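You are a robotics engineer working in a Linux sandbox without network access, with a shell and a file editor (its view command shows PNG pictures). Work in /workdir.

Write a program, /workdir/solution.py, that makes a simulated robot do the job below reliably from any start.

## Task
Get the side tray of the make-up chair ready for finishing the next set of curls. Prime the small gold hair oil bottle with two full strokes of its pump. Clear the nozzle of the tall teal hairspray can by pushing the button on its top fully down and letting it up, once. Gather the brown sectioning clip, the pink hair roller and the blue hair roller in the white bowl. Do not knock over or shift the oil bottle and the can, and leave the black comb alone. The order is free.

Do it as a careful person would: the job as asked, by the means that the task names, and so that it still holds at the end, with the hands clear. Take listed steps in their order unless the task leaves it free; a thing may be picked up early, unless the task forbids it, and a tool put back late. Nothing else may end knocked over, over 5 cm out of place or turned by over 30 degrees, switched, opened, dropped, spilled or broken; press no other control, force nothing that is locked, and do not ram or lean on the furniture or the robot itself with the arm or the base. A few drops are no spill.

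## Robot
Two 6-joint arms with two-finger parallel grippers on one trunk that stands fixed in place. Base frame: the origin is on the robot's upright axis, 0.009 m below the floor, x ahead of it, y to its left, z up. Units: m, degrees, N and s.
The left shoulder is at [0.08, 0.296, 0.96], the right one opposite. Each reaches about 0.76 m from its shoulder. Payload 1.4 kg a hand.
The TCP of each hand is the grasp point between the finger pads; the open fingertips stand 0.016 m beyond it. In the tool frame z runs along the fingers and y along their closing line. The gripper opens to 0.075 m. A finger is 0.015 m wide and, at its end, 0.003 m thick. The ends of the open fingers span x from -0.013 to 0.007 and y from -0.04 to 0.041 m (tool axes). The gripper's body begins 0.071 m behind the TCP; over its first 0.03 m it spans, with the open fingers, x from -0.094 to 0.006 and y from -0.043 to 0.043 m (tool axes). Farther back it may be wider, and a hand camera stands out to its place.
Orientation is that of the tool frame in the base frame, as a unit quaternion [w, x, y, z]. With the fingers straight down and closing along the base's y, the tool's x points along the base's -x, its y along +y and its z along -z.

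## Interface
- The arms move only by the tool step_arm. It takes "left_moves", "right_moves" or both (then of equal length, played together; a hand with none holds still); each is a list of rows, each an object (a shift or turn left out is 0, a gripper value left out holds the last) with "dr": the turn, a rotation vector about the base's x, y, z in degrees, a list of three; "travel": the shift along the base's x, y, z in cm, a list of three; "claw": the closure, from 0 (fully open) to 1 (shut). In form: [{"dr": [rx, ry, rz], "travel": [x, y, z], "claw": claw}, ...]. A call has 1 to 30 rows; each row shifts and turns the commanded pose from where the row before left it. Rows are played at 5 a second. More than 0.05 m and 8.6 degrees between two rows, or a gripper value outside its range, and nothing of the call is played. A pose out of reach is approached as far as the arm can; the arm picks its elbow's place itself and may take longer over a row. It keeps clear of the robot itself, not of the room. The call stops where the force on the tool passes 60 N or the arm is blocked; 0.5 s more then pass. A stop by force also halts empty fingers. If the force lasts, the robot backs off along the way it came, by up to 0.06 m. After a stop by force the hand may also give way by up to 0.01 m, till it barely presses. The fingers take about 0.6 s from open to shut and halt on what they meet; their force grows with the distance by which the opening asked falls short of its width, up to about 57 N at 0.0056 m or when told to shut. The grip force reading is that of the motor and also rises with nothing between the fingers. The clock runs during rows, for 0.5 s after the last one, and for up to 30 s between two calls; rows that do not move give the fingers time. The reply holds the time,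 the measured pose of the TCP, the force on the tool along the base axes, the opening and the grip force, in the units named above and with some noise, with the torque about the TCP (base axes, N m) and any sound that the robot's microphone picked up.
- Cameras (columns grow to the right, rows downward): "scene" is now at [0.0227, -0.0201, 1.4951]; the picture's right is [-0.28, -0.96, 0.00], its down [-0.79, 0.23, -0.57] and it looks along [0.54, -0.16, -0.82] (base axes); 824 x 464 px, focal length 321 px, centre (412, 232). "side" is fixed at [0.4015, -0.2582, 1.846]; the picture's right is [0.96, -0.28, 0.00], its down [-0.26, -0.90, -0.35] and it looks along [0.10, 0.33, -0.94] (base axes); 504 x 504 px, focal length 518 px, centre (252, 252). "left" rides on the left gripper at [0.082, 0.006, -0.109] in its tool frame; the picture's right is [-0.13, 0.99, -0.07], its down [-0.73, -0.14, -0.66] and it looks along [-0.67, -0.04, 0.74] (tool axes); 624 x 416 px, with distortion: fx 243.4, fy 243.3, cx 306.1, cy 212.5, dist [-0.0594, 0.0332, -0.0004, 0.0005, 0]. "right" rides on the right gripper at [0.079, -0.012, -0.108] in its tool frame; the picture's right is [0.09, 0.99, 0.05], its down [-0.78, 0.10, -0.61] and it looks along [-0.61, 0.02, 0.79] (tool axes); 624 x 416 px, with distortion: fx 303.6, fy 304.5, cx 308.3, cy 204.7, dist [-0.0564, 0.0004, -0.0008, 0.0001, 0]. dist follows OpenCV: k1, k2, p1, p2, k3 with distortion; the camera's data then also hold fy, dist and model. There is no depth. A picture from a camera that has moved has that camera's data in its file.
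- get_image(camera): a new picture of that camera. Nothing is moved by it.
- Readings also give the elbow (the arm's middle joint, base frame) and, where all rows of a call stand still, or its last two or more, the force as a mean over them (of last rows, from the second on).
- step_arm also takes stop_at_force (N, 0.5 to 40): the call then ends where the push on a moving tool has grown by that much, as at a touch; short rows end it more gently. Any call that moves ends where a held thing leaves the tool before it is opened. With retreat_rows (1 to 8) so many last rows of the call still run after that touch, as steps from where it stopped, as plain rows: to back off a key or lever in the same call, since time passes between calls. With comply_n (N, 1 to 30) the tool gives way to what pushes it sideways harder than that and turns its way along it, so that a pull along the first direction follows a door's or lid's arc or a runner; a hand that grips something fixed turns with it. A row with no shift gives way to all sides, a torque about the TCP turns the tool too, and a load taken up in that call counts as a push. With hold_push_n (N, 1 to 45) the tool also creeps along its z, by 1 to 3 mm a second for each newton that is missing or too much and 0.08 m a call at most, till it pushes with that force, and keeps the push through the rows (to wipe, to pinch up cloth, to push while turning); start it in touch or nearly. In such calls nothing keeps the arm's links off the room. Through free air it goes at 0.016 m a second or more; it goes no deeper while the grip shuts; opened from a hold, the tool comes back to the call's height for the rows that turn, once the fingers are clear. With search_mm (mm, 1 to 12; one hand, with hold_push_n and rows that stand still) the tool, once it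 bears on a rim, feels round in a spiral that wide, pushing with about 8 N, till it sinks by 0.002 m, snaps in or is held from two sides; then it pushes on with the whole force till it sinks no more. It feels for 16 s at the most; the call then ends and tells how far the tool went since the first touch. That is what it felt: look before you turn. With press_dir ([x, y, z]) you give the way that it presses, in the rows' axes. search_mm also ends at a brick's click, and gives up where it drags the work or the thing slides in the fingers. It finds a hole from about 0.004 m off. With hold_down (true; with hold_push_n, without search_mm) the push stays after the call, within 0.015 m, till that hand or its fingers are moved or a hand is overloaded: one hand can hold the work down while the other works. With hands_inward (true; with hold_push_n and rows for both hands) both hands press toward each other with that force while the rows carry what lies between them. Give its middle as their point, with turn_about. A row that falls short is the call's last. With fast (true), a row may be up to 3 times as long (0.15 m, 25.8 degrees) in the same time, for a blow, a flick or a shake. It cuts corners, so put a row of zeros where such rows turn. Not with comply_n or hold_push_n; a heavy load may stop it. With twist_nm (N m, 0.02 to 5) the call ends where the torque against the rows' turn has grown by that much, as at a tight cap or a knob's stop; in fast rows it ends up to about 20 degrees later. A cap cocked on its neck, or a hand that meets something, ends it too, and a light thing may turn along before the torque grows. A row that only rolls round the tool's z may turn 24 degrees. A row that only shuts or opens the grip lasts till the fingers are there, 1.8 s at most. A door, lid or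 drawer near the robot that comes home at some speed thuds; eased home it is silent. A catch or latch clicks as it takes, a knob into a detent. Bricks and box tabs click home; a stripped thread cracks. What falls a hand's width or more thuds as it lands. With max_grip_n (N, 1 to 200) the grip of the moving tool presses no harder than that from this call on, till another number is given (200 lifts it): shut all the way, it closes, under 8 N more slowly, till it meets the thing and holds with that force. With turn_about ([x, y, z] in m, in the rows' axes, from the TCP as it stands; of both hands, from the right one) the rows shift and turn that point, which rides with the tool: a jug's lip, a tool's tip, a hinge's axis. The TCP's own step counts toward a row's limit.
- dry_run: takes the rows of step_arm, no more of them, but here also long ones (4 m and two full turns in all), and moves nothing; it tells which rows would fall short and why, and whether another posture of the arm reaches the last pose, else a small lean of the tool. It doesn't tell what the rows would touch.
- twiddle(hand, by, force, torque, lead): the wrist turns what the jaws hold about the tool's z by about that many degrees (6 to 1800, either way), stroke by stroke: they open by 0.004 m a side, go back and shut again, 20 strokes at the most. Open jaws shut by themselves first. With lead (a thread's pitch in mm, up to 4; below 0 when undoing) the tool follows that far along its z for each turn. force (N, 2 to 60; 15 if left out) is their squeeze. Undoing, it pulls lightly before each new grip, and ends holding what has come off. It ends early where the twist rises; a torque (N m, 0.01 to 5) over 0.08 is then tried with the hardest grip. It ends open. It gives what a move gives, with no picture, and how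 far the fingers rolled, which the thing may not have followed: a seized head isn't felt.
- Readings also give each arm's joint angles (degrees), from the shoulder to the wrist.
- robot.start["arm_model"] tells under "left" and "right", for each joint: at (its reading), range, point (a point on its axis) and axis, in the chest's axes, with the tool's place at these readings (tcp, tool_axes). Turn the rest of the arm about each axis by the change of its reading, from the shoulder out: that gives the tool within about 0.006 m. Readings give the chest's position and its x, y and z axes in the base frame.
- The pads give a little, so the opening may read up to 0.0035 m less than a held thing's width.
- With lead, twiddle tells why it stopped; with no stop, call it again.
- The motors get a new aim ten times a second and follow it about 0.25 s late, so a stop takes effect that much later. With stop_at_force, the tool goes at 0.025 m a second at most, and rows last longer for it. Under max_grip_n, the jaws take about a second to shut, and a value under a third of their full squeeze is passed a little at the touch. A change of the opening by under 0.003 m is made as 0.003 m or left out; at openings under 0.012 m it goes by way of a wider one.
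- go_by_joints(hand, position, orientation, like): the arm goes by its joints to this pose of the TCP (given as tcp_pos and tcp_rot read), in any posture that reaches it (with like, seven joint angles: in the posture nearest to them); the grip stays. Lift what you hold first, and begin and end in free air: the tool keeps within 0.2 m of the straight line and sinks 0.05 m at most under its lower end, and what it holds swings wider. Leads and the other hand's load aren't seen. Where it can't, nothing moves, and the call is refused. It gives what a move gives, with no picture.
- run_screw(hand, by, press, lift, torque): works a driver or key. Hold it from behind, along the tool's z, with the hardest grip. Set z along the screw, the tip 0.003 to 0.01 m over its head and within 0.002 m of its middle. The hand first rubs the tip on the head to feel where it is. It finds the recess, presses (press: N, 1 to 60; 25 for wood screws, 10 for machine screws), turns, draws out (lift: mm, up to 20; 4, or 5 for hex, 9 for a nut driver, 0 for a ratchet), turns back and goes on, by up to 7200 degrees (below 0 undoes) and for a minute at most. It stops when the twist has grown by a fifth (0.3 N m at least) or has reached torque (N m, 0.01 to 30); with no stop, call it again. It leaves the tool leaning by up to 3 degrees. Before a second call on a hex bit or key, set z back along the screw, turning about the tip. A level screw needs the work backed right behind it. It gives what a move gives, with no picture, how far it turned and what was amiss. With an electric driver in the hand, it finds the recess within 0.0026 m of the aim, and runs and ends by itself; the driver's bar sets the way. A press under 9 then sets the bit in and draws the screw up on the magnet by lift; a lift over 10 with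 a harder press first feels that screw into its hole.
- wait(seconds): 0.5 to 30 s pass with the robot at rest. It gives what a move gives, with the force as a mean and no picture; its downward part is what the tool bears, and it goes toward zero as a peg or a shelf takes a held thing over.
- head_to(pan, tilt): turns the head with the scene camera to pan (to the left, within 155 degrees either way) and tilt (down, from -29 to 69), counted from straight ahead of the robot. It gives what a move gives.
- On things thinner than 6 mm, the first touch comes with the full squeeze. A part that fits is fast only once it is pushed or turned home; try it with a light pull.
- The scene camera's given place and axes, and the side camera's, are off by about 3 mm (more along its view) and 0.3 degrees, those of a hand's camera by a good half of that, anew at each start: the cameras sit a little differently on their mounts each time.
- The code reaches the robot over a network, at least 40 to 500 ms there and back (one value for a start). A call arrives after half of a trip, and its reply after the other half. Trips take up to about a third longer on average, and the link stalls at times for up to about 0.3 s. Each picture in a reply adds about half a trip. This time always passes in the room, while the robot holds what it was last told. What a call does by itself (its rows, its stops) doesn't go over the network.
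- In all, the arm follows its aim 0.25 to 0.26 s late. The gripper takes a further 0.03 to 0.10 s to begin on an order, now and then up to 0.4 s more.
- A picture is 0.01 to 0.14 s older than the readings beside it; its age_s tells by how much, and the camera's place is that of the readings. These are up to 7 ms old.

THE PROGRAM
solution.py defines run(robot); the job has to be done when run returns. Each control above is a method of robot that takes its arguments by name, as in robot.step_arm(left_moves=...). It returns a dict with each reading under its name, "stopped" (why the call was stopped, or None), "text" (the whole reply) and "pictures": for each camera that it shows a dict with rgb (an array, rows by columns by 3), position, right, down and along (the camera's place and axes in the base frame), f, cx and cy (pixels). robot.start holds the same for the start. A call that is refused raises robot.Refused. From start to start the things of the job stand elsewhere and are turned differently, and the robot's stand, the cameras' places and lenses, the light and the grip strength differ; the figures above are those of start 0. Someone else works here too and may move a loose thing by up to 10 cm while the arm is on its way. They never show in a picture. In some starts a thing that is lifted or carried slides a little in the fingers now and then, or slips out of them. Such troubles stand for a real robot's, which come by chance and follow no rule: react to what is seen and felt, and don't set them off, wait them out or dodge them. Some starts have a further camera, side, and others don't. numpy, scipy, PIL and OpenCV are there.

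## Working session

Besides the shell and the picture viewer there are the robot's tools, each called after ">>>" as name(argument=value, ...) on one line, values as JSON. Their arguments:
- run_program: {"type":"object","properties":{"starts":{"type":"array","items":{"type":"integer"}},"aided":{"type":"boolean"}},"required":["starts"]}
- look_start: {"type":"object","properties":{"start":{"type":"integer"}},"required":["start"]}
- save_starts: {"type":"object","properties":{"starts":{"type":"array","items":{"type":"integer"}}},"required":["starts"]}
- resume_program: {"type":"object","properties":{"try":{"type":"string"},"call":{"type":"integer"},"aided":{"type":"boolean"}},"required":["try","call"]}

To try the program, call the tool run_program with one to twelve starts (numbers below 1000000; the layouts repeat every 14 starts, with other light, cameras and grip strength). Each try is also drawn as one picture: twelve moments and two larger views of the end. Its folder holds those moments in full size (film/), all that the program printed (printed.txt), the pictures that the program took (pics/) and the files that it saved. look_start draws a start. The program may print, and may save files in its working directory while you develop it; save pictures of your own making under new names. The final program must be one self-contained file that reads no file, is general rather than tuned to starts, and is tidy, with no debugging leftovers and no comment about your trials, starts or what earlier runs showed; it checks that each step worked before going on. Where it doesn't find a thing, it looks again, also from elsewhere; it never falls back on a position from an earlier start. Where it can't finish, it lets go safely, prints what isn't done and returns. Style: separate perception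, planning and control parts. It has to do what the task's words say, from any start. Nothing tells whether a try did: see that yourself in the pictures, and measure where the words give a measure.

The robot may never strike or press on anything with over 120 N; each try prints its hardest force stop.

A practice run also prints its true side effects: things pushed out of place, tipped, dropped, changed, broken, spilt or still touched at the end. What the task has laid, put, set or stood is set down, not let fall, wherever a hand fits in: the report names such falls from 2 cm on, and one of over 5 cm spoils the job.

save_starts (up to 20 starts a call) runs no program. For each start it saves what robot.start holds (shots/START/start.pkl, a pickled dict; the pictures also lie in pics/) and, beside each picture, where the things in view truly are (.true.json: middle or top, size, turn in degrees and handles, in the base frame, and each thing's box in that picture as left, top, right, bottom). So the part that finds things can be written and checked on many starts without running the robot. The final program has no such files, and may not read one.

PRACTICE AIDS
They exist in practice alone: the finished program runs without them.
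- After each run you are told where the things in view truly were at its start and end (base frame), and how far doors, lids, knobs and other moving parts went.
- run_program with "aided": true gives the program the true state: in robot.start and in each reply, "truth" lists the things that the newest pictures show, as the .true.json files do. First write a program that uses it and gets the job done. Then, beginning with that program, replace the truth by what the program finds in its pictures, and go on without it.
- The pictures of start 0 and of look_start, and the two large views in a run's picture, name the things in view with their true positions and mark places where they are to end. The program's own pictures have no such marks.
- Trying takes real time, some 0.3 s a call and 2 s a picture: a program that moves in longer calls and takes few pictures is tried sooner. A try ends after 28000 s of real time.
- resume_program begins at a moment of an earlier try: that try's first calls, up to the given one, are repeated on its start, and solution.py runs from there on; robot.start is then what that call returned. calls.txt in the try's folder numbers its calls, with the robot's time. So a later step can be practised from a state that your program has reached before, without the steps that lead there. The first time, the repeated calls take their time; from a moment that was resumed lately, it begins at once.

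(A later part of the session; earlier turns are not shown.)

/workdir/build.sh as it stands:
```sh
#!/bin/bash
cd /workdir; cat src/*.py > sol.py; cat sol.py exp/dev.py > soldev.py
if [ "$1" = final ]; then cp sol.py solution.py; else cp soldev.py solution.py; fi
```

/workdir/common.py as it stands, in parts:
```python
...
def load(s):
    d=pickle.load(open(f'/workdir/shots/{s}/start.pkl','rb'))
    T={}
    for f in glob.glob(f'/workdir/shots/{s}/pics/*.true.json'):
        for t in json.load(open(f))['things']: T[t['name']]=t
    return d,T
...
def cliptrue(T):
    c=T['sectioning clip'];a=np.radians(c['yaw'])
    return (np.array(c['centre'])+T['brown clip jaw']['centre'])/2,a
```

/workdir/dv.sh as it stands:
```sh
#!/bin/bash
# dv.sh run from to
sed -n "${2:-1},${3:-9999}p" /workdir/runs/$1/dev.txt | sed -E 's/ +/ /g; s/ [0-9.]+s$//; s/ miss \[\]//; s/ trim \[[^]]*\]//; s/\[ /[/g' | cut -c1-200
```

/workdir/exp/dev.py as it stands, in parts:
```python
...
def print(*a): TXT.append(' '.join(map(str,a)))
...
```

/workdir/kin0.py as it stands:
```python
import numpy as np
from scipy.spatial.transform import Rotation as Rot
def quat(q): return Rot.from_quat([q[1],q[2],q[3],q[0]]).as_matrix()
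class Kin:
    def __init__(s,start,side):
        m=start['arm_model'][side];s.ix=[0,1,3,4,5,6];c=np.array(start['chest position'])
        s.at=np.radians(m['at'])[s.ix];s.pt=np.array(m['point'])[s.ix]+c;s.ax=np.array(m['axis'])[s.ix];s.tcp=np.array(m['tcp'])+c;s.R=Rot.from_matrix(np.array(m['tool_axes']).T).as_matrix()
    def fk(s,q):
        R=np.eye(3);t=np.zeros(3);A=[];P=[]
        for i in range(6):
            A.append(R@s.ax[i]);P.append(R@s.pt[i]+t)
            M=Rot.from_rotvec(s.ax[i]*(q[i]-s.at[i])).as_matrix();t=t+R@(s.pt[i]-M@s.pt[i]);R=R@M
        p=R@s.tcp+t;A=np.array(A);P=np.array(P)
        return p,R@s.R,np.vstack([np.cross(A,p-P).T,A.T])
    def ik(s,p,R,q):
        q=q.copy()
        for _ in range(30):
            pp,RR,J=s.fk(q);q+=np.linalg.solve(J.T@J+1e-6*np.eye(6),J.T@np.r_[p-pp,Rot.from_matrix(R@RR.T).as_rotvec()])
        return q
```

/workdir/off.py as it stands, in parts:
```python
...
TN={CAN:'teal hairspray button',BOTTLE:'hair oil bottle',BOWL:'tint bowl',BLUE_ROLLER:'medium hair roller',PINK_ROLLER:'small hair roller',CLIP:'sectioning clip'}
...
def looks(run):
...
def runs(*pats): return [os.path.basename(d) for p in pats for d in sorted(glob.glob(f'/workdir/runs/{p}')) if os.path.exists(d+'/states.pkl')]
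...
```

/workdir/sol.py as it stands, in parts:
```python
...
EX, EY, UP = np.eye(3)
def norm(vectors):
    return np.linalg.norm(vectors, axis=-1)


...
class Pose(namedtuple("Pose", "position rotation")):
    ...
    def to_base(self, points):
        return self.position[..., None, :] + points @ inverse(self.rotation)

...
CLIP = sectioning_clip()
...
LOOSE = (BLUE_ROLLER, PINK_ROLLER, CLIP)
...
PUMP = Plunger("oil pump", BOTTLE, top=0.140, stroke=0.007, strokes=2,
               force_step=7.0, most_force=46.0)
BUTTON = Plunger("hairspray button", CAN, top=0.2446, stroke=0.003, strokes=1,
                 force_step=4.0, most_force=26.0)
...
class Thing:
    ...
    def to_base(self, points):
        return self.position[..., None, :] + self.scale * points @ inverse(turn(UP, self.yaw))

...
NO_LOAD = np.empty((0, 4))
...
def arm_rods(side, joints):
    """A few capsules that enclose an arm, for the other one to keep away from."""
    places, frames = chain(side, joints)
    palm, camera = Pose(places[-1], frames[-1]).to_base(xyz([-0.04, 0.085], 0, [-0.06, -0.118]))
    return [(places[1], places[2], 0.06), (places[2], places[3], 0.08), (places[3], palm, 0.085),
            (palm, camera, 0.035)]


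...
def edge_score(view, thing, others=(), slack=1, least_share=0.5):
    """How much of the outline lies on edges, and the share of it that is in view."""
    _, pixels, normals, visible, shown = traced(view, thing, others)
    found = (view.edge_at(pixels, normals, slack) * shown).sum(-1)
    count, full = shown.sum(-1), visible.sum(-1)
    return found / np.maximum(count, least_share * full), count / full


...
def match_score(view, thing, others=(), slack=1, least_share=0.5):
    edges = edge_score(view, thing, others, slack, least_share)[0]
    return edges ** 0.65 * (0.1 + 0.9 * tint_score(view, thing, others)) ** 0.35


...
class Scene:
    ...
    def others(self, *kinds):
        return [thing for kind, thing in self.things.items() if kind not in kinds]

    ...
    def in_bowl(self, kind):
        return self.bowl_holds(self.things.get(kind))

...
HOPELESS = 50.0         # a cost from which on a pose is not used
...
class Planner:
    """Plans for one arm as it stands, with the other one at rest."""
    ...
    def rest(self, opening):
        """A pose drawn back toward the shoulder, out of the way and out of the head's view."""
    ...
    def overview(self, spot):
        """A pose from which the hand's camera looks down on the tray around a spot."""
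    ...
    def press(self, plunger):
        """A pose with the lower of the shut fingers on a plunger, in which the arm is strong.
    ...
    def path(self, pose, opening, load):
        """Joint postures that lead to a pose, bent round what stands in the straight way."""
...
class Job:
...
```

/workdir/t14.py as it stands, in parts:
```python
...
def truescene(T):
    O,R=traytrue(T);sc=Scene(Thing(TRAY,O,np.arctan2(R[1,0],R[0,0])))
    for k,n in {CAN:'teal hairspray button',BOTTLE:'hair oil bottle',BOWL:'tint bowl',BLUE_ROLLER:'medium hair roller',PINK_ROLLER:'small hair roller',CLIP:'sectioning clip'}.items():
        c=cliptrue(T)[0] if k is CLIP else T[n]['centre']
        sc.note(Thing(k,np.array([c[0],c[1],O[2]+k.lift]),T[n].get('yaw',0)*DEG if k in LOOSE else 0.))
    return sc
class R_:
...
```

>>> run_program(starts=[37,40,33,44], aided=true)

```text
start 37: the program ran to its end; ended at 174 s after 100 calls; force stops 0; side effects: spilled 5 ml or g; the hand isn't clear of hair oil pump; picture: runs/037_start37/film.png
truly, at the start (base frame, m): oil pump middle [0.476, -0.178, 0.901], slid to -0.0 (shut 0.0, open 0.007); teal hairspray button middle [0.536, -0.154, 1.007], slid to -0.0 (shut 0.0, open 0.003); sectioning clip middle [0.583, 0.122, 0.777], turned -126.0 degrees; tint bowl middle [0.502, -0.021, 0.801], turned 47.0 degrees; small hair roller middle [0.47, 0.088, 0.784], turned 47.0 degrees; medium hair roller middle [0.478, 0.168, 0.788], turned 47.0 degrees; hair oil bottle middle [0.474, -0.177, 0.829], turned 77.0 degrees; firm hold hairspray can middle [0.536, -0.154, 0.884], turned 19.0 degrees; brown clip jaw middle [0.573, 0.128, 0.777], turned to -0.0 degrees (shut 0.0, open 32.0); tail comb middle [0.621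, 0.009, 0.772], turned 87.0 degrees
truly, at the end (base frame, m): oil pump middle [0.474, -0.178, 0.901], slid to -0.0 (shut 0.0, open 0.007); teal hairspray button middle [0.536, -0.154, 1.007], slid to -0.0 (shut 0.0, open 0.003); sectioning clip middle [0.583, 0.122, 0.777], turned -126.0 degrees; tint bowl middle [0.502, -0.021, 0.801], turned 47.0 degrees; small hair roller middle [0.47, 0.088, 0.784], turned 47.0 degrees; medium hair roller middle [0.478, 0.168, 0.788], turned 47.0 degrees; firm hold hairspray can middle [0.536, -0.154, 0.884], turned 19.0 degrees; hair oil bottle middle [0.472, -0.178, 0.829], turned 76.0 degrees; tail comb middle [0.621, 0.009, 0.772], turned 87.0 degrees; brown clip jaw middle [0.573, 0.128, 0.777], turned to -0.0 degrees (shut 0.0, open 32.0)
truly, parts that move: oil pump slides from 0 (shut) to 7 (open) mm: -0 at the start, -0 to 7 on the way, -0 at the end; teal hairspray button slides from 0 (shut) to 3 (open) mm: -0 at the start, -0 to -0 on the way, -0 at the end; brown clip jaw turns from 0 (shut) to 32 (open) degrees: -0 at the start, -0 to -0 on the way, -0 at the end
tilt 81 [ -9.  29. 122. -27. -71.  57.] grip 0.1
s0 F43 [-1.4  2.1] [-1.7  2.4] pen 0.1 roll -0.40 -0.41 tilt 0 [0.474, -0.177] [-0.  1. 35.]
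s1 F43 [ 1.7 -2.8] [ 1.5 -2.5] pen 0.1 roll -0.42 -0.47 tilt 0 [0.473, -0.177] [ 1.  1. 37.]
s2 F43 [-2.2  4.8] [-2.5  5.2] pen 0.0 roll -0.40 -0.40 tilt 0 [0.473, -0.178] [-0.  2. 38.]
s3 F43 [0.8 4.1] [0.5 4.3] pen -0.1 roll -0.39 -0.39 tilt 0 [0.473, -0.178] [ 1.  0. 36.]
s4 F43 [-2.7 -1.2] [-3.1 -0.9] pen -0.0 roll -0.42 -0.44 tilt 0 [0.472, -0.178] [-0.  1. 37.]
The tray is ready.

start 40: the program ran to its end; ended at 203 s after 99 calls; force stops 0; side effects: spilled 5 ml or g; the hand isn't clear of hair oil pump; picture: runs/037_start40/film.png
truly, at the start (base frame, m): oil pump middle [0.601, 0.079, 0.905], slid to -0.0 (shut 0.0, open 0.007); teal hairspray button middle [0.623, 0.139, 1.012], slid to -0.0 (shut 0.0, open 0.003); sectioning clip middle [0.439, 0.356, 0.782], turned -65.0 degrees; tint bowl middle [0.5, 0.201, 0.806], turned 96.0 degrees; small hair roller middle [0.397, 0.249, 0.789], turned 96.0 degrees; medium hair roller middle [0.342, 0.309, 0.793], turned 96.0 degrees; brown clip jaw middle [0.429, 0.35, 0.782], turned to -0.0 degrees (shut 0.0, open 32.0); tail comb middle [0.556, 0.311, 0.777], turned 136.0 degrees; firm hold hairspray can middle [0.623, 0.139, 0.889], turned 68.0 degrees; hair oil bottle middle [0.599, 0.078, 0.834], turned 126.0 degrees
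truly, at the end (base frame, m): oil pump middle [0.594, 0.085, 0.905], slid to -0.0 (shut 0.0, open 0.007); teal hairspray button middle [0.623, 0.139, 1.012], slid to -0.0 (shut 0.0, open 0.003); sectioning clip middle [0.439, 0.356, 0.782], turned -65.0 degrees; tint bowl middle [0.5, 0.201, 0.806], turned 96.0 degrees; small hair roller middle [0.397, 0.249, 0.789], turned 96.0 degrees; medium hair roller middle [0.342, 0.309, 0.793], turned 96.0 degrees; firm hold hairspray can middle [0.623, 0.139, 0.889], turned 68.0 degrees; hair oil bottle middle [0.592, 0.083, 0.834], turned 127.0 degrees; tail comb middle [0.556, 0.311, 0.777], turned 136.0 degrees; brown clip jaw middle [0.429, 0.35, 0.782], turned to -0.0 degrees (shut 0.0, open 32.0)
truly, parts that move: oil pump slides from 0 (shut) to 7 (open) mm: -0 at the start, -0 to 5.6 on the way, -0 at the end; teal hairspray button slides from 0 (shut) to 3 (open) mm: -0 at the start, -0 to -0 on the way, -0 at the end; brown clip jaw turns from 0 (shut) to 32 (open) degrees: -0 at the start, -0 to -0 on the way, -0 at the end
tilt 81 [-41.  58.  68.  -5. -71.  62.] grip 39.4
s0 F43 [-1.4  1.7] [-1.5  1.8] pen 0.9 roll -0.50 -0.50 tilt 0 [0.598, 0.079] [-2.  2. 31.]
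s1 F43 [ 1.8 -0.9] [ 1.7 -0.6] pen 0.8 roll -0.50 -0.52 tilt 0 [0.596, 0.08] [ 1. -0. 30.]
s2 F43 [-2.2  2.3] [-2.5  2.5] pen 0.8 roll -0.45 -0.46 tilt 0 [0.596, 0.08] [ 2. -1. 30.]
s3 F43 [1.5 1.5] [1.6 1.7] pen 0.9 roll -0.50 -0.56 tilt 0 [0.595, 0.081] [ 3. -1. 30.]
s4 F43 [-1.6 -0.6] [-1.4 -0.5] pen 0.9 roll -0.48 -0.48 tilt 0 [0.592, 0.083] [-0.  2. 31.]
The tray is ready.

start 33: the program ran to its end; ended at 188 s after 97 calls; force stops 0; side effects: spilled 5 ml or g; the hand isn't clear of hair oil pump; picture: runs/037_start33/film.png
truly, at the start (base frame, m): oil pump middle [0.539, -0.058, 0.895], slid to -0.0 (shut 0.0, open 0.007); teal hairspray button middle [0.561, 0.002, 1.002], slid to -0.0 (shut 0.0, open 0.003); sectioning clip middle [0.372, 0.185, 0.771], turned -30.0 degrees; tint bowl middle [0.439, 0.065, 0.795], turned 95.0 degrees; small hair roller middle [0.337, 0.114, 0.778], turned 95.0 degrees; medium hair roller middle [0.283, 0.174, 0.782], turned 95.0 degrees; brown clip jaw middle [0.368, 0.175, 0.771], turned to -0.0 degrees (shut 0.0, open 32.0); tail comb middle [0.496, 0.175, 0.767], turned 135.0 degrees; hair oil bottle middle [0.537, -0.06, 0.824], turned 125.0 degrees; firm hold hairspray can middle [0.561, 0.002, 0.878], turned 67.0 degrees
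truly, at the end (base frame, m): oil pump middle [0.534, -0.059, 0.895], slid to -0.0 (shut 0.0, open 0.007); teal hairspray button middle [0.561, 0.002, 1.002], slid to -0.0 (shut 0.0, open 0.003); sectioning clip middle [0.372, 0.185, 0.771], turned -30.0 degrees; tint bowl middle [0.439, 0.065, 0.795], turned 95.0 degrees; small hair roller middle [0.337, 0.114, 0.778], turned 95.0 degrees; medium hair roller middle [0.283, 0.174, 0.782], turned 95.0 degrees; firm hold hairspray can middle [0.561, 0.002, 0.878], turned 67.0 degrees; hair oil bottle middle [0.532, -0.061, 0.824], turned 126.0 degrees; tail comb middle [0.496, 0.175, 0.767], turned 135.0 degrees; brown clip jaw middle [0.368, 0.175, 0.771], turned to -0.0 degrees (shut 0.0, open 32.0)
truly, parts that move: oil pump slides from 0 (shut) to 7 (open) mm: -0 at the start, -0 to 6.4 on the way, -0 at the end; teal hairspray button slides from 0 (shut) to 3 (open) mm: -0 at the start, -0 to -0 on the way, -0 at the end; brown clip jaw turns from 0 (shut) to 32 (open) degrees: -0 at the start, -0 to -0 on the way, -0 at the end
tilt 81 [  6.  47.  91. -17. -72.  59.] grip 0.0
s0 F43 [-0.4 -0.5] [-1.3 -0. ] pen 0.4 roll -0.43 -0.42 tilt 0 [0.535, -0.06] [ 2.  0. 34.]
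s1 F43 [ 2.6 -1.5] [ 2.4 -1.3] pen 0.4 roll -0.44 -0.46 tilt 0 [0.534, -0.06] [ 3.  0. 34.]
s2 F43 [-4.  3.] [-4.3  3.2] pen 0.3 roll -0.44 -0.46 tilt 0 [0.533, -0.06] [ 4.  1. 35.]
s3 F43 [1.3 4.3] [1.3 4.4] pen 0.2 roll -0.44 -0.45 tilt 0 [0.533, -0.06] [-1.  0. 35.]
s4 F43 [-2.1 -1.2] [-2.2 -1. ] pen 0.2 roll -0.46 -0.47 tilt 0 [0.532, -0.061] [ 3.  1. 35.]
The tray is ready.

start 44: the program ran to its end; ended at 174 s after 93 calls; force stops 0; side effects: spilled 7 ml or g; the hand isn't clear of hair oil pump; picture: runs/037_start44/film.png
truly, at the start (base frame, m): oil pump middle [0.707, -0.054, 0.899], slid to -0.0 (shut 0.0, open 0.007); teal hairspray button middle [0.73, 0.006, 1.006], slid to -0.0 (shut 0.0, open 0.003); sectioning clip middle [0.568, 0.211, 0.776], turned 137.0 degrees; tint bowl middle [0.608, 0.069, 0.8], turned 96.0 degrees; small hair roller middle [0.504, 0.117, 0.783], turned 96.0 degrees; medium hair roller middle [0.45, 0.177, 0.787], turned 96.0 degrees; brown clip jaw middle [0.575, 0.22, 0.776], turned to -0.0 degrees (shut 0.0, open 32.0); tail comb middle [0.664, 0.179, 0.771], turned 136.0 degrees; hair oil bottle middle [0.706, -0.056, 0.828], turned 126.0 degrees; firm hold hairspray can middle [0.73, 0.006, 0.883], turned 68.0 degrees
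truly, at the end (base frame, m): oil pump middle [0.707, -0.052, 0.899], slid to -0.0 (shut 0.0, open 0.007); teal hairspray button middle [0.73, 0.006, 1.006], slid to -0.0 (shut 0.0, open 0.003); sectioning clip middle [0.568, 0.211, 0.776], turned 137.0 degrees; tint bowl middle [0.608, 0.069, 0.8], turned 96.0 degrees; small hair roller middle [0.504, 0.117, 0.783], turned 96.0 degrees; medium hair roller middle [0.45, 0.177, 0.787], turned 96.0 degrees; firm hold hairspray can middle [0.73, 0.006, 0.883], turned 68.0 degrees; hair oil bottle middle [0.705, -0.053, 0.828], turned 125.0 degrees; tail comb middle [0.664, 0.179, 0.771], turned 136.0 degrees; brown clip jaw middle [0.575, 0.22, 0.776], turned to -0.0 degrees (shut 0.0, open 32.0)
truly, parts that move: oil pump slides from 0 (shut) to 7 (open) mm: -0 at the start, -0 to 4 on the way, -0 at the end; teal hairspray button slides from 0 (shut) to 3 (open) mm: -0 at the start, -0 to -0 on the way, -0 at the end; brown clip jaw turns from 0 (shut) to 32 (open) degrees: -0 at the start, -0 to -0 on the way, -0 at the end
tilt 81 [ 34.  73.  43.  -8.  49. -80.] grip 0.0
s0 F36 [ 0.1 -0.4] [ 0.4 -0.3] pen 0.2 roll -1.17 -1.12 tilt 0 [0.705, -0.055] [-1. -1. 20.]
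s1 F36 [ 2.9 -2.1] [ 3.1 -2.2] pen -0.0 roll -1.18 -1.40 tilt 0 [0.705, -0.054] [ 5.  3. 19.]
s2 F36 [-3.1  1.1] [-4.1  0.5] pen -0.4 roll -1.26 -1.59 tilt 0 [0.705, -0.054] [ 3.  1. 19.]
s3 F36 [4. 4.] [4.1 3.9] pen -0.1 roll -1.25 -1.13 tilt 0 [0.705, -0.054] [ 1.  1. 19.]
s4 F36 [-2.5 -4.6] [-2.2 -4.7] pen 0.1 roll -1.02 -1.20 tilt 0 [0.705, -0.053] [ 3.  1. 21.]
The tray is ready.
```

```bash
cd /workdir && ./build.sh; cat src/20_vision.py; cat off.py
```

```text
# ======================================================================================
# Perception: outlines of the known shapes are matched to the edges in a picture
# ======================================================================================

EDGE_STEP = 0.07        # change of log brightness per pixel that counts as half an edge
DIRECTIONS = 12
SEEN_SCORE = 0.5        # from this score on, a thing counts as seen where it was expected
SURE_SCORE = 0.62       # and from this one on, as found at a new place
HUNCH_SCORE = 0.42      # a weaker match is worth a closer look if no better one turns up


def sample(image, pixels):
    flat = pixels.reshape(-1, pixels.shape[-2], 2).astype(np.float32)
    values = cv2.remap(image, flat, None, cv2.INTER_LINEAR, borderMode=cv2.BORDER_REPLICATE)
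    return values.reshape(pixels.shape[:-1] + image.shape[2:])


def saturate(step):
    return step ** 2 / (step ** 2 + EDGE_STEP ** 2)


class View:
    """A picture with its camera. Pixels that show the robot are marked as covered."""

    def __init__(self, picture):
        self.rgb = np.asarray(picture["rgb"], np.float32)
        self.eye = np.array(picture["position"], float)
        axes = np.array([picture["right"], picture["down"], picture["along"]], float).T
        self.axes = Rotation.from_matrix(axes).as_matrix()
        self.focal = np.array([picture["f"], picture.get("fy", picture["f"])])
        self.centre = np.array([picture["cx"], picture["cy"]]) - 0.5
        self.distortion = np.array(picture.get("dist", np.zeros(5)), float)
        self.tone = cv2.GaussianBlur(np.log(self.rgb + 30), (0, 0), 0.7)
        colour = np.log(cv2.GaussianBlur(self.rgb, (0, 0), 0.8) + 10)
        self.chroma = np.ascontiguousarray(colour[..., ::2] - colour[..., 1:2])
        self.brightness = colour.mean(-1)
        self.grey, self.dark = np.zeros(2), float(np.median(self.brightness))
        self.covered = np.ones(self.rgb.shape[:2], np.uint8)
        self.covered[3:-3, 3:-3] = 0
        self.edge_maps = {}

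    def project(self, points):
        local = (points - self.eye) @ self.axes
        depth = np.maximum(local[..., 2], 1e-4)
        x, y = np.clip(local[..., 0] / depth, -3, 3), np.clip(local[..., 1] / depth, -3, 3)
        k1, k2, p1, p2, k3 = self.distortion
        square = np.minimum(x * x + y * y, 3)
        gain = 1 + square * (k1 + square * (k2 + square * k3))
        bent = [x * gain + 2 * p1 * x * y + p2 * (square + 2 * x * x),
                y * gain + 2 * p2 * x * y + p1 * (square + 2 * y * y)]
        return np.stack(bent, -1) * self.focal + self.centre

    def project_lines(self, points, ahead):
        """The pixels of points on lines, and the lines' normals in the picture."""
        pixels = self.project(points)
        return pixels, unit(self.project(ahead) - pixels)[..., ::-1] * (1, -1)

    def placed(self, eye, axes):
        """The same picture with its camera thought elsewhere."""
        view = copy.copy(self)
        view.eye, view.axes = eye, axes
        return view

    def without(self, things):
        """The same picture with these things covered."""
        view = copy.copy(self)
        view.covered = self.covered.copy()
        for thing in things:
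            view.cover_hull(thing.to_base(thing.kind.shape.outline(thing.to_own(self.eye)).points))
        return view

    def index(self, pixels):
        rows, columns = self.covered.shape
        whole = np.rint(pixels).astype(int)
        return np.clip(whole[..., 1], 0, rows - 1), np.clip(whole[..., 0], 0, columns - 1)

    def shows(self, pixels):
        return self.covered[self.index(pixels)] == 0

    def cover_hull(self, points):
        cv2.fillConvexPoly(self.covered, cv2.convexHull(self.project(points).astype(np.int32)), 1)

    def cover_balls(self, centres, radii):
        around = unit(xyz(*combinations(*[(-1, 0, 1)] * 3)))
        for centre, radius in zip(centres, radii):
            if (centre - self.eye) @ self.axes[:, 2] > 1.5 * radius:
                self.cover_hull(centre + radius * around)

    def balance(self, tray):
        """Takes the tray's floor as the measure of grey and of dark."""
        x, y = combinations(np.linspace(-0.9, 0.9, 40), np.linspace(-0.85, 0.85, 20))
        pixels = self.project(tray.to_base(xyz(x * TRAY_HALF[0], y * TRAY_HALF[1], 0)))
        pixels = pixels[self.shows(pixels) & (sample(self.rgb, pixels).max(-1) < 225)]
        if len(pixels) > 60:
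            self.grey = np.median(sample(self.chroma, pixels), 0)
            self.dark = np.percentile(sample(self.brightness, pixels), 30)

    def tinted(self, pixels, tint):
        """How far these pixels have the tint, from 0 to 1. No tint stands for white."""
        chroma = sample(self.chroma, pixels) - self.grey
        if tint is None:
            light = ramp(sample(self.brightness, pixels) - self.dark, 0.1, 0.5)
            return light * ramp(norm(chroma), 0.35, 0.2)
        tint = np.array(tint)
        strength = ramp(chroma @ tint / (tint @ tint), 0.15, 0.8)
        return strength * ramp(unit(chroma) @ unit(tint), 0.65, 0.88)

    def edge_map(self, slack):
        """For each direction, how clear an edge there is within slack pixels."""
        if slack not in self.edge_maps:
            tone = cv2.GaussianBlur(self.tone, (0, 0), 0.3 + 0.2 * slack)
            across, down = (cv2.Sobel(tone, -1, *order, scale=1 / 8) for order in ((1, 0), (0, 1)))
            xx, xy, yy = dot(across, across), dot(across, down), dot(down, down)
            disc = cv2.getStructuringElement(cv2.MORPH_ELLIPSE, (2 * slack + 1,) * 2)
            clarity = saturate(np.sqrt(xx + yy) * (1 + 0.1 * slack))
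            maps = []
            for cos, sin, _ in heading(np.arange(DIRECTIONS) * np.pi / DIRECTIONS).tolist():
                share = (cos * cos * xx + 2 * cos * sin * xy + sin * sin * yy) / (xx + yy + 1e-9)
                spread = cv2.dilate(clarity * ramp(share, 0.75, 0.95), disc)
                maps.append(cv2.GaussianBlur(spread, (0, 0), 0.3 + 0.4 * slack))
            self.edge_maps[slack] = np.stack(maps, -1)
        return self.edge_maps[slack]

    def edge_at(self, pixels, normals, slack):
        direction = np.rint(bearing(normals) * DIRECTIONS / np.pi).astype(int) % DIRECTIONS
        return self.edge_map(slack)[(*self.index(pixels), direction)]

    def edges_across(self, pixels, normals, reach, bright_line):
        """The edges along each normal: their distances from the pixel and their clarity."""
        steps = np.arange(-reach - 2.5, reach + 2.6, 0.5)
        line = pixels[:, None] + steps[:, None] * normals[:, None]
        beside = normals[:, None, ::-1] * (1, -1)
        tone = sum(sample(self.tone, line + k * beside) for k in (-1, 0, 1)) / 3
        ridge = np.maximum(2 * tone[:, 4:-4] - tone[:, :-8] - tone[:, 8:], 0).mean(-1) / 4
        step = np.where(bright_line[:, None], ridge, norm(tone[:, 5:-3] - tone[:, 3:-5]))
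        before, here, after = step[:, :-2], step[:, 1:-1], step[:, 2:]
        peak = (here > before) & (here >= after)
        fraction = peak * (before - after) / np.minimum(before - 2 * here + after, -1e-9)
        return steps[5:-5] + fraction / 4, peak * saturate(here)


def traced(view, thing, others=()):
    """A thing's outline: its own points, their pixels and normals, and which of them show."""
    points, tangents, visible = thing.kind.shape.outline(thing.to_own(view.eye))
    in_base = thing.to_base(points)
    pixels, normals = view.project_lines(in_base, thing.to_base(points + 1e-4 * tangents))
    shown = visible & view.shows(pixels) & ~screened(view, in_base, thing, others)
    return points, pixels, normals, np.broadcast_to(visible, shown.shape), shown


def screened(view, points, thing, others):
    """Which points of a thing lie behind other things."""
    hidden = np.zeros(points.shape[:-1], bool)
    for other in others:
        if other.kind is not thing.kind:
            hidden |= other.kind.shape.hides(other.to_own(points), other.to_own(view.eye))
    return hidden


def edge_score(view, thing, others=(), slack=1, least_share=0.5):
    """How much of the outline lies on edges, and the share of it that is in view."""
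    _, pixels, normals, visible, shown = traced(view, thing, others)
    found = (view.edge_at(pixels, normals, slack) * shown).sum(-1)
    count, full = shown.sum(-1), visible.sum(-1)
    return found / np.maximum(count, least_share * full), count / full


def tint_score(view, thing, others=()):
    points = thing.to_base(thing.kind.tinted)
    pixels = view.project(points)
    shown = view.shows(pixels) & ~screened(view, points, thing, others)
    found = (view.tinted(pixels, thing.kind.tint) * shown).sum(-1)
    return found / np.maximum(shown.sum(-1), 0.4 * shown.shape[-1])


def match_score(view, thing, others=(), slack=1, least_share=0.5):
    edges = edge_score(view, thing, others, slack, least_share)[0]
    return edges ** 0.65 * (0.1 + 0.9 * tint_score(view, thing, others)) ** 0.35


Fit = namedtuple("Fit", "values covariance support")


def fit_outlines(arrange, covariance, widths, first=None, others=()):
    """Finds the values for which the outlines lie best on the picture's edges.

    arrange(values) gives the view and the things for some values, which are expected
    around zero with the given covariance. Edges attract over the given widths in turn.
    """
    root = np.linalg.cholesky(covariance)
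    identity = np.eye(len(root))
    state = np.zeros(len(root)) if first is None else np.linalg.solve(root, first)
    information, support = identity, 0.0
    for width in widths:
        view, things = arrange(root @ state)
        traces = [traced(view, thing, [*things, *others]) for thing in things]
        own = [points[shown] for points, _, _, _, shown in traces]
        normals = np.vstack([normals[shown] for _, _, normals, _, shown in traces])
        if len(normals) < 8:
            break

        def pixels_for(trial):
            moved_view, moved = arrange(root @ trial)
            return moved_view.project(np.vstack([t.to_base(p) for t, p in zip(moved, own)]))

        pixels = pixels_for(state)
        slopes = np.stack([dot(pixels_for(state + 0.01 * e) - pixels, normals) / 0.01
                           for e in identity], 1)
        lines = np.repeat([thing.kind.bright_line for thing in things], [len(p) for p in own])
        distances, clarity = view.edges_across(pixels, normals, int(3 * width + 2), lines)
        step = np.zeros(len(state))
        for _ in range(8):
            pull = clarity * np.exp(-0.5 * ((distances - (slopes @ step)[:, None]) / width) ** 2)
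            total = pull.sum(1)
            goal = dot(pull, distances) / (total + 1e-9)
            trust = total / (total + 0.15) / (2 * width ** 2)
            information = slopes.T @ (slopes * trust[:, None]) + identity
            step = np.linalg.solve(information, slopes.T @ (trust * goal) - state)
        state = state + step
        support = np.minimum(total, 1).sum() - 0.5 * state @ state
    return Fit(root @ state, root @ np.linalg.inv(information) @ root.T, support)


def spread(*deviations):
    return np.diag(np.square(deviations))


def refine(view, thing, others=(), height_doubt=1e-5):
    """The thing moved so that its outline fits the picture closely."""
    fit = fit_outlines(lambda change: (view, [thing.changed(change)]),
                       spread(0.006, 0.006, height_doubt, 0.15, 1e-5), (2, 1.4, 1, 0.8),
                       others=others)
    return thing.changed(fit.values)


def distinct_best(scores, places, apart, count):
    """Indices of the highest scores whose places lie at least so far apart."""
    scores, chosen = scores.astype(float), []
    while len(chosen) < count and np.isfinite(scores).any():
        chosen.append(int(scores.argmax()))
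        scores[norm(places - places[chosen[-1]]) < apart] = -np.inf
    return chosen


def free_poses(kind, tray, others):
    """The places on the tray and in the bowl where a thing could be, each with a yaw."""
    x, y = combinations(*(np.arange(0.01 - half, half - 0.008, 0.005) for half in TRAY_HALF))
    places = tray.to_base(xyz(x, y, kind.lift))
    for other in others:
        if other.kind is BOWL:
            radii = norm((places - other.position)[:, :2])
            inside = places[(radii < 0.035) & (kind in LOOSE)]
            places = np.vstack([places[radii > 0.055], inside + 0.008 * UP, inside + 0.025 * UP])
    for a, b, radius in (rod for other in others for rod in other.rods()):
        places = places[segment_distance(places, a, b) > radius]
    index, yaws = combinations(np.arange(len(places)), kind.yaws)
    ends = np.array([(0, 0, 0), *(end for rod in kind.rods for end in rod[:2])])
    ends = tray.to_own(Thing(kind, places[index], yaws).to_base(ends))
    within = (np.abs(ends[..., :2]) < TRAY_HALF - 0.004).all((1, 2))
    return places[index[within]], yaws[within]


def search_tray(view, kind, tray, others, near=None):
    """Tries every free pose, or those near a place; gives the best match and its score."""
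    places, yaws = free_poses(kind, tray, others)
    rest = view.without([other for other in others if other.kind is not BOWL])
    worthwhile = np.full(len(places), True) if near is None else norm(places - near) < 0.04
    if kind is CLIP:
        worthwhile &= view.shows(view.project(places))
    if not worthwhile.any():
        return None, 0.0
    places, yaws = places[worthwhile], yaws[worthwhile]
    slack = int(np.clip(round(0.0025 * view.focal[0] / (view.eye[2] - tray.position[2])), 1, 4))
    scores = np.concatenate([
        match_score(rest, Thing(kind, places[batch], yaws[batch]), (), slack, kind.telling_share)
        for batch in np.array_split(np.arange(len(yaws)), len(yaws) // 5000 + 1)])
    poses = np.hstack([places, 0.02 * heading(yaws)])
    raised = places[:, 2] > tray.position[2] + kind.lift + 0.002
    found = [refine(view, Thing(kind, places[i], yaws[i]), others, 0.006 if raised[i] else 1e-5)
             for i in distinct_best(scores, poses, 0.009, 8)]
    scores = [match_score(view, thing, others, 1, kind.telling_share) for thing in found]
    return found[int(np.argmax(scores))], max(scores)


def rim_candidates(view):
    """Places where bright lines, seen as from above, run like the tray's rim."""
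    cell, corner, size = 0.005, np.array([-0.1, -0.9]), 115
    light = view.tone.mean(-1)
    lines = saturate(np.maximum(light - cv2.GaussianBlur(light, (0, 0), 2), 0) / 2)
    x, y = np.meshgrid(corner[0] + np.arange(520) * cell / 2, corner[1] + np.arange(720) * cell / 2)
    yaws = np.arange(0, 180, 2) * DEG
    stencils = np.zeros((len(yaws), size, size), np.float32)
    for stencil, yaw in zip(stencils, yaws):
        rim = (TRAY.shape.points @ turn(UP, yaw).T)[:, :2] / cell + size // 2
        cv2.polylines(stencil, [np.rint(rim).astype(np.int32)], True, 1)
        stencil /= stencil.sum()
    found = []
    for height in TRAY_HEIGHTS:
        pixels = view.project(xyz(x, y, height + TRAY_WALL))
        plan = cv2.GaussianBlur(sample(lines, pixels) * view.shows(pixels), (0, 0), 1.5)[::2, ::2]
        plan = plan - cv2.GaussianBlur(plan, (0, 0), 3)
        for stencil, yaw in zip(stencils, yaws):
            _, score, _, at = cv2.minMaxLoc(cv2.matchTemplate(plan, stencil, cv2.TM_CCORR))
            found.append((score, *(corner + (np.array(at) + size // 2) * cell), height, yaw))
    found = np.array(found)
    return [Thing(TRAY, found[i, 1:4], found[i, 4])
            for i in distinct_best(found[:, 0], found[:, 1:4], 0.015, 5)]


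def chair_score(view, tray):
    """How well the chair's armrest and back post show where this tray implies them."""
    scores = []
    for a, b, radius in tray.rods()[:2]:
        points, tangents = along_lines([a, b], 0.01)
        for side in (-radius, radius):
            edge = points + side * unit(np.cross(tangents, view.eye - points))
            scores.append(view.edge_at(*view.project_lines(edge, edge + 1e-4 * tangents), 3).mean())
    return np.mean(scores)


def find_tray(view):
    """The tray, with its y axis toward the chair, or None."""
    doubt = spread(0.02, 0.02, 0.02, 0.05, 1e-5)
    fits = [(fit_outlines(lambda change: (view, [guess.changed(change)]), doubt,
                          (2.5, 1.8, 1.2, 0.8, 0.6)), guess) for guess in rim_candidates(view)]
    fit, guess = max(fits, key=lambda pair: pair[0].support)
    if fit.support < 0.35 * len(TRAY.shape.points):
        return None
    tray = guess.changed(fit.values)
    return max((tray, replace(tray, yaw=tray.yaw - np.pi)),
               key=lambda way: chair_score(view, way) + 0.2 * (way.to_own(view.eye)[1] < 0))


import sys,pickle,glob,time
from sol import *
from common import cliptrue
np.set_printoptions(suppress=True,linewidth=220)
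K={'can':CAN,'bot':BOTTLE,'bowl':BOWL,'blue':BLUE_ROLLER,'pink':PINK_ROLLER,'clip':CLIP,'tray':TRAY};SH={v:k for k,v in K.items()}
TN={CAN:'teal hairspray button',BOTTLE:'hair oil bottle',BOWL:'tint bowl',BLUE_ROLLER:'medium hair roller',PINK_ROLLER:'small hair roller',CLIP:'sectioning clip'}
def undump(d):
    e=HandEye.__new__(HandEye)
    for k,v in d['eye'].items(): setattr(e,k,Pose(*v) if 'mount' in k else v)
    th={K[k]:Thing(K[k],*v[:3]) for k,v in d['things'].items()}
    s=Scene(th.pop(TRAY));s.things=th;s.doubts={K[k]:v[3] for k,v in d['things'].items()};s.missing={K[k] for k in d['missing']}
    return e,s
def looks(run):
    d=glob.glob(f'/workdir/runs/{run}')[0]
    L=pickle.load(open(d+'/log.pkl','rb'));S={s[0]:s for s in pickle.load(open(d+'/states.pkl','rb'))};T={}
    for i,(n,k,o) in enumerate(L):
        T.update({t['name']:t for t in o.get('truth',[])})
        if i in S:
            e,s=undump(S[i][3]);v=View(o['pictures'][e.side]);v.covered=np.unpackbits(S[i][1])[:v.covered.size].reshape(v.covered.shape)
            v=v.placed(*e.camera());v.balance(s.tray)
            yield i,v,e,s,dict(T),S[i][2]
def runs(*pats): return [os.path.basename(d) for p in pats for d in sorted(glob.glob(f'/workdir/runs/{p}')) if os.path.exists(d+'/states.pkl')]
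import os
```

```bash
cd /workdir && grep -n "no free way" runs/031_start41/dev.txt | head; n=$(grep -n "no free way" runs/031_start41/dev.txt | head -1 | cut -d: -f1); ./dv.sh 031_start41 $((n-14)) $((n+16))
```

```text
7:look_over: there is no free way for the arm
9:look_over: there is no free way for the arm
11:look_over: there is no free way for the arm
13:look_over: there is no free way for the armsed: invalid option -- '7'
Usage: sed [OPTION]... {script-only-if-no-other-script} [input-file]...

  -n, --quiet, --silent
                 suppress automatic printing of pattern space
      --debug
                 annotate program execution
  -e script, --expression=script
                 add the script to the commands to be executed
  -f script-file, --file=script-file
                 add the contents of script-file to the commands to be executed
  --follow-symlinks
                 follow symlinks when processing in place
  -i[SUFFIX], --in-place[=SUFFIX]
                 edit files in place (makes backup if SUFFIX supplied)
  -l N, --line-length=N
                 specify the desired line-wrap length for the 'l' command
  --posix
                 disable all GNU extensions.
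  -E, -r, --regexp-extended
                 use extended regular expressions in the script
                 (for portability use POSIX -E).
  -s, --separate
                 consider files as separate rather than as a single,
                 continuous long stream.
      --sandbox
                 operate in sandbox mode (disable e/r/w commands).
  -u, --unbuffered
                 load minimal amounts of data from the input files and flush
                 the output buffers more often
  -z, --null-data
                 separate lines by NUL characters
      --help     display this help and exit
      --version  output version information and exit

If no -e, --expression, -f, or --file option is given, then the first
non-option argument is taken as the sed script to interpret.  All
remaining arguments are names of input files; if no input files are
specified, then the standard input is read.

GNU sed home page: <https://www.gnu.org/software/sed/>.
General help using GNU software: <https://www.gnu.org/gethelp/>.
```

```bash
cd /workdir && ./dv.sh 031_start41 1 24; cat t14.py | head -30
```

```text
 search can 0.88 at [0.51 -0.136 0.781] 0 true ([0.514, -0.136, 1.012], None)
 search bot 0.61 at [0.474 -0.19 0.781] 0 true ([0.478, -0.191, 0.834], 114.0)
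 search bowl 0.91 at [0.405 -0.049 0.781] 0 true ([0.408, -0.049, 0.806], 84.0)
 search blue 0.93 at [0.274 0.089 0.798] 85 true ([0.276, 0.089, 0.793], 84.0)
 search pink 0.92 at [0.314 0.02 0.794] 83 true ([0.317, 0.02, 0.789], 84.0)
plan left cost 0.45 at [0.36 0.042 0.975] tilt 15 q [-53. 26. 78. 77. -15. 89.]
look_over: there is no free way for the arm
plan left cost 0.50 at [0.372 0.026 0.968] tilt 21 q [-53. 18. 93. 55. -15. 89.]
look_over: there is no free way for the arm
plan left cost 0.43 at [0.323 0.089 0.975] tilt 15 q [-53. 12. 96. 72. -15. 89.]
look_over: there is no free way for the arm
plan left cost 0.72 at [0.423 -0.04 0.949] tilt 33 q [-53. 25. 91. 34. -15. 89.]
look_over: there is no free way for the arm
 search bot 0.60 at [0.473 -0.19 0.781] 0 true ([0.478, -0.191, 0.834], 114.0)
plan right cost 0.71 at [0.472 -0.193 0.937] tilt 21 q [4. 31. 77. 59. -17. 35.]
plan right cost 0.61 at [0.323 -0.037 0.954] tilt 15 q [45. 18. 89. 58. 2. 7.]
 #5 look r t=20 err [-0.9 1.9 -2.1 3.3 -0.8 -4.4] [2. -0. 4.] can 0.85/0.5 bowl 0.98/1.0 blue 0.94/1.0 pink 0.90/1.0 bot 0.75/0.7 tray 0.97/0.6 miss ['clip']
plan right cost 0.64 at [0.476 -0.193 0.936] tilt 18 q [6. 33. 74. 61. -15. 36.]
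 #7 look r t=27 err [0.1 1.4 -2.3 3.6 -0.6 -3.8] [4. -1. 4.] can 0.86/1.0 bowl 0.96/0.5 bot 0.82/1.0 tray 0.74/0.4 miss ['clip']
plan right cost 0.54 at [0.477 -0.193 0.936] tilt 18 q [6. 33. 75. 60. -15. 35.]
 #8 opening 0.000 -> 0.0 0.1 None
 #10 settle [0.9 -0.3 2.2] F [-3.38, -0.72, 0.14]
 #11 look r t=33 err [-0.2 1.5 -2.4 3.7 -0.7 -3.9] [4. -1. 4.] can 0.87/1.0 bowl 0.79/0.4 bot 0.84/1.0 tray 0.66/0.4 miss ['clip']
 tip [-13.4 1.6 22.7] scale 0.993
from common import *
from sol import *
import time,sys
from kin0 import quat
np.set_printoptions(suppress=True,linewidth=220)
def truescene(T):
    O,R=traytrue(T);sc=Scene(Thing(TRAY,O,np.arctan2(R[1,0],R[0,0])))
    for k,n in {CAN:'teal hairspray button',BOTTLE:'hair oil bottle',BOWL:'tint bowl',BLUE_ROLLER:'medium hair roller',PINK_ROLLER:'small hair roller',CLIP:'sectioning clip'}.items():
        c=cliptrue(T)[0] if k is CLIP else T[n]['centre']
        sc.note(Thing(k,np.array([c[0],c[1],O[2]+k.lift]),T[n].get('yaw',0)*DEG if k in LOOSE else 0.))
    return sc
class R_:
    def __init__(s,d): s.start=d
def one(s):
    d,T=load(s);job=Job(R_(d));job.scene=sc=truescene(T);out=[f'{s} mount '+str([((a.eye.mount.position-a.eye.given_mount.position)*1000).round(1) for a in job.arms.values()])]
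    J={k:a.joints for k,a in job.arms.items()}
    def P(side): return Planner(sc,job.arms[side].eye,J[side],arm_rods(o:=('left' if side=='right' else 'right'),J[o]))
    def do(tag,f,ign=(),sides=J,load=NO_LOAD):
        t=time.time();p=min((f(P(k)) for k in sides),key=lambda p:p.cost);pl=P(p.side);q=pl.eye.joints_for(p.target);t1=time.time()
        try: path=pl.path(p.lookout,p.opening,load);g=pl.clearance(path,p.opening,load).min()
        except Trouble: g=-1
        J[p.side]=pl.eye.joints_for(p.lookout)
        out.append(f'{tag} {p.side[0]} c{p.cost:.1f} t{np.arccos(-p.target.rotation[2,2].clip(-1,1))/DEG:.0f} s{q[0]/DEG:.0f} r{q[5]/DEG:.0f} g{pl.clearance(q[None],p.opening,ignored=ign)[0]*1000:.0f}/{g*1000:.0f} {t1-t:.0f}+{time.time()-t1:.0f}s');return p
    for k in J: do('rest',lambda p:p.rest(.075),sides=[k])
    rest=dict(J)
    for k in J: do('over',lambda p:p.overview(sc.tray.to_base(-.06*EX[None])[0]),sides=[k]);J['left']=rest['left']
    for pl in (PUMP,BUTTON): do(pl.name[-4:],lambda p:p.press(pl),[pl.kind])
    for k in LOOSE:
        J.update(rest)
        g=do(k.name[:4],lambda p:p.grasp(k),[k]);h=hold(sc.things.pop(k),g.target);J[g.side]=joints_at(g.side,g.target.shifted(.09*UP))
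```

```bash
cd /workdir && cat > t44.py <<'E'
from t14 import *
from multiprocessing import Pool
def one(s):
    d,T=load(s);job=Job(R_(d));job.scene=sc=truescene(T);out=[f'{s}']
    J0={k:a.joints for k,a in job.arms.items()}
    def P(side,J): return Planner(sc,job.arms[side].eye,J[side],arm_rods(o:=('left' if side=='right' else 'right'),J[o]))
    def go(side,J,f,tag):
        pl=P(side,J);p=f(pl)
        if p.cost>=HOPELESS: out.append(f'{tag}:-');return J
        try: path=pl.path(p.lookout,.075 if tag[1:] in('rest','over','over2') else 0.,NO_LOAD)
        except Trouble: out.append(f'{tag}:FAIL');return J
        return {**J,side:path[-1]}
    for side,o in (('left','right'),('right','left')):
        J=go(o,J0,lambda p:p.rest(.075),o[0]+'rest')
        ov=lambda p:p.overview(sc.tray.to_base(-.06*EX[None])[0])
        go(side,J,ov,side[0]+'over')
        J=go(side,J,lambda p:p.rest(.075),side[0]+'rest')
        Jr=J
        J=go(side,J,ov,side[0]+'over2')
        J=go(side,J,lambda p:p.press(PUMP),side[0]+'pump')
        go(side,J,lambda p:p.rest(0.),side[0]+'prest')
        go(side,Jr,lambda p:p.press(PUMP),side[0]+'rpump')
        J=go(side,J,lambda p:p.press(BUTTON),side[0]+'but')
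        go(side,J,ov,side[0]+'bover')
        J=go(side,J,lambda p:p.rest(0.),side[0]+'brest')
    return ' '.join(out)
if __name__=='__main__':
    with Pool(os.cpu_count()) as p:
        for r in p.imap(one,list(range(14))+[27,5011]): print(r)
E
nproc; time OMP_NUM_THREADS=1 python t44.py
```

```text
2
0
1 lpump:- lrpump:- lbut:-
2
3
4 lover:FAIL lpump:- lrpump:- lbut:-
5
6 lover:FAIL lpump:- lrpump:- lbut:-
7
8 lpump:- lrpump:- lbut:-
9
10 lover:FAIL
11
12
13 lover:FAIL
27 lover:FAIL
5011 lover:FAIL
real	0m42.704s
user	1m16.059s
sys	0m2.346s
```

```bash
cd /workdir && cat > t45.py <<'E'
from off import *
from multiprocessing import Pool
def one(r):
    out=[]
    for i,v,e,s,T,b in looks(r):
        for k,t in s.things.items():
            if k in s.missing or TN[k] not in T: continue
            ts=[*s.things.values(),s.tray]
            sc,sh=edge_score(v,t,ts,2)
            if s.in_bowl(k): continue
            if sc<.5: continue
            c=cliptrue(T)[0] if k is CLIP else np.array(T[TN[k]]['centre'])
            out.append((r,i,SH[k],float(sc),float(sh),float(norm((t.position-c)[:2])),float(match_score(v,t,s.others(*LOOSE),2))))
    return out
if __name__=='__main__':
    with Pool(os.cpu_count()) as p: R=sum(p.map(one,runs('028*','031*','034*','02[4-7]*')),[])
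    pickle.dump(R,open('t45.pkl','wb'))
    for k in K:
        g=np.array([x[3:] for x in R if x[2]==k and x[4]>.5 and x[5]<.008])
        if len(g): print(k,len(g),np.percentile(g[:,0],[0,1,5,50]).round(2),np.percentile(g[:,3],[0,1,5,50]).round(2))
    for x in R:
        if x[5]>.010: print(x[0],x[1],x[2],np.round(x[3:],3))
E
time OMP_NUM_THREADS=1 python t45.py | head -70
```

```text
can 763 [0.67 0.74 0.79 0.87] [0.39 0.6  0.83 0.89]
bot 806 [0.55 0.57 0.65 0.8 ] [0.62 0.69 0.75 0.86]
bowl 413 [0.61 0.68 0.76 0.93] [0.6  0.64 0.71 0.86]
blue 402 [0.7  0.73 0.76 0.89] [0.42 0.42 0.68 0.82]
pink 504 [0.67 0.69 0.77 0.87] [0.62 0.72 0.78 0.88]
clip 207 [0.6  0.63 0.73 0.85] [0.37 0.39 0.42 0.89]
028_start31 134 clip [0.78  0.982 0.013 0.832]
028_start31 173 clip [0.752 1.    0.205 0.58 ]
028_start31 175 clip [0.516 0.577 0.202 0.373]
028_start31 177 clip [0.59  0.712 0.206 0.398]
028_start31 179 clip [0.53  0.714 0.206 0.404]
028_start31 181 clip [0.745 1.    0.203 0.579]
028_start31 185 clip [0.756 1.    0.203 0.62 ]
028_start31 190 clip [0.751 1.    0.203 0.571]
028_start31 194 clip [0.752 1.    0.203 0.578]
028_start31 198 clip [0.754 1.    0.203 0.546]
028_start31 202 clip [0.748 1.    0.204 0.552]
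028_start31 206 clip [0.791 0.891 0.222 0.626]
028_start31 208 clip [0.552 0.397 0.221 0.416]
028_start31 216 clip [0.786 0.873 0.222 0.629]
028_start31 218 clip [0.551 0.414 0.222 0.431]
028_start31 220 clip [0.714 0.621 0.222 0.467]
028_start31 222 clip [0.516 0.466 0.224 0.409]
028_start31 228 clip [0.787 0.891 0.223 0.621]
028_start31 230 clip [0.625 0.448 0.221 0.407]
028_start31 236 clip [0.786 0.909 0.222 0.613]
028_start31 238 clip [0.637 0.448 0.221 0.481]
028_start31 246 clip [0.798 0.745 0.222 0.63 ]
028_start31 248 clip [0.577 0.404 0.222 0.392]
028_start31 250 clip [0.796 0.909 0.221 0.602]
028_start31 254 clip [0.791 0.909 0.222 0.632]
028_start31 256 clip [0.524 0.379 0.22  0.402]
028_start31 262 clip [0.78  0.909 0.222 0.596]
028_start31 264 clip [0.622 0.448 0.221 0.432]
028_start31 266 clip [0.737 0.586 0.222 0.485]
028_start31 268 clip [0.555 0.466 0.224 0.453]
028_start31 274 clip [0.774 0.855 0.223 0.624]
028_start31 278 clip [0.777 0.909 0.223 0.62 ]
028_start31 280 clip [0.603 0.431 0.222 0.432]
028_start31 282 clip [0.695 0.466 0.224 0.447]
028_start31 284 clip [0.561 0.397 0.223 0.395]
028_start31 286 clip [0.702 0.466 0.226 0.472]
028_start31 291 clip [0.781 0.855 0.226 0.641]
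028_start31 293 clip [0.556 0.414 0.226 0.387]
028_start31 302 clip [0.795 0.764 0.227 0.658]
028_start31 304 clip [0.562 0.414 0.227 0.423]
028_start31 311 clip [0.782 0.873 0.228 0.585]
028_start31 313 clip [0.561 0.397 0.227 0.421]
028_start31 315 clip [0.717 0.655 0.228 0.473]
028_start31 317 clip [0.64  0.448 0.226 0.469]
028_start31 319 clip [0.715 0.534 0.229 0.496]
028_start31 321 clip [0.555 0.414 0.229 0.443]
028_start31 323 clip [0.783 0.764 0.229 0.613]
028_start31 325 clip [0.635 0.448 0.228 0.437]
028_start33 127 clip [0.815 1.    0.013 0.854]
028_start33 129 clip [0.824 0.942 0.012 0.775]
028_start33 154 bowl [0.596 0.896 0.012 0.621]
028_start33 156 bowl [0.61  0.979 0.017 0.624]
028_start36 275 can [0.612 0.819 0.012 0.727]
028_start36 281 can [0.582 0.798 0.013 0.704]
028_start36 287 can [0.573 0.777 0.012 0.693]
028_start37 119 clip [0.867 1.    0.012 0.905]
028_start38 583 clip [0.612 1.    0.011 0.605]
028_start38 836 clip [0.845 0.839 0.01  0.664]
028_start38 842 clip [0.838 0.821 0.011 0.658]
028_start38 854 clip [0.843 0.839 0.01  0.685]
028_start38 863 clip [0.88  0.945 0.01  0.803]
028_start38 884 clip [0.842 0.839 0.011 0.656]
028_start38 890 clip [0.834 0.821 0.01  0.684]
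028_start38 902 clip [0.851 0.821 0.01  0.683]
real	0m47.010s
user	1m26.285s
sys	0m5.994s
```

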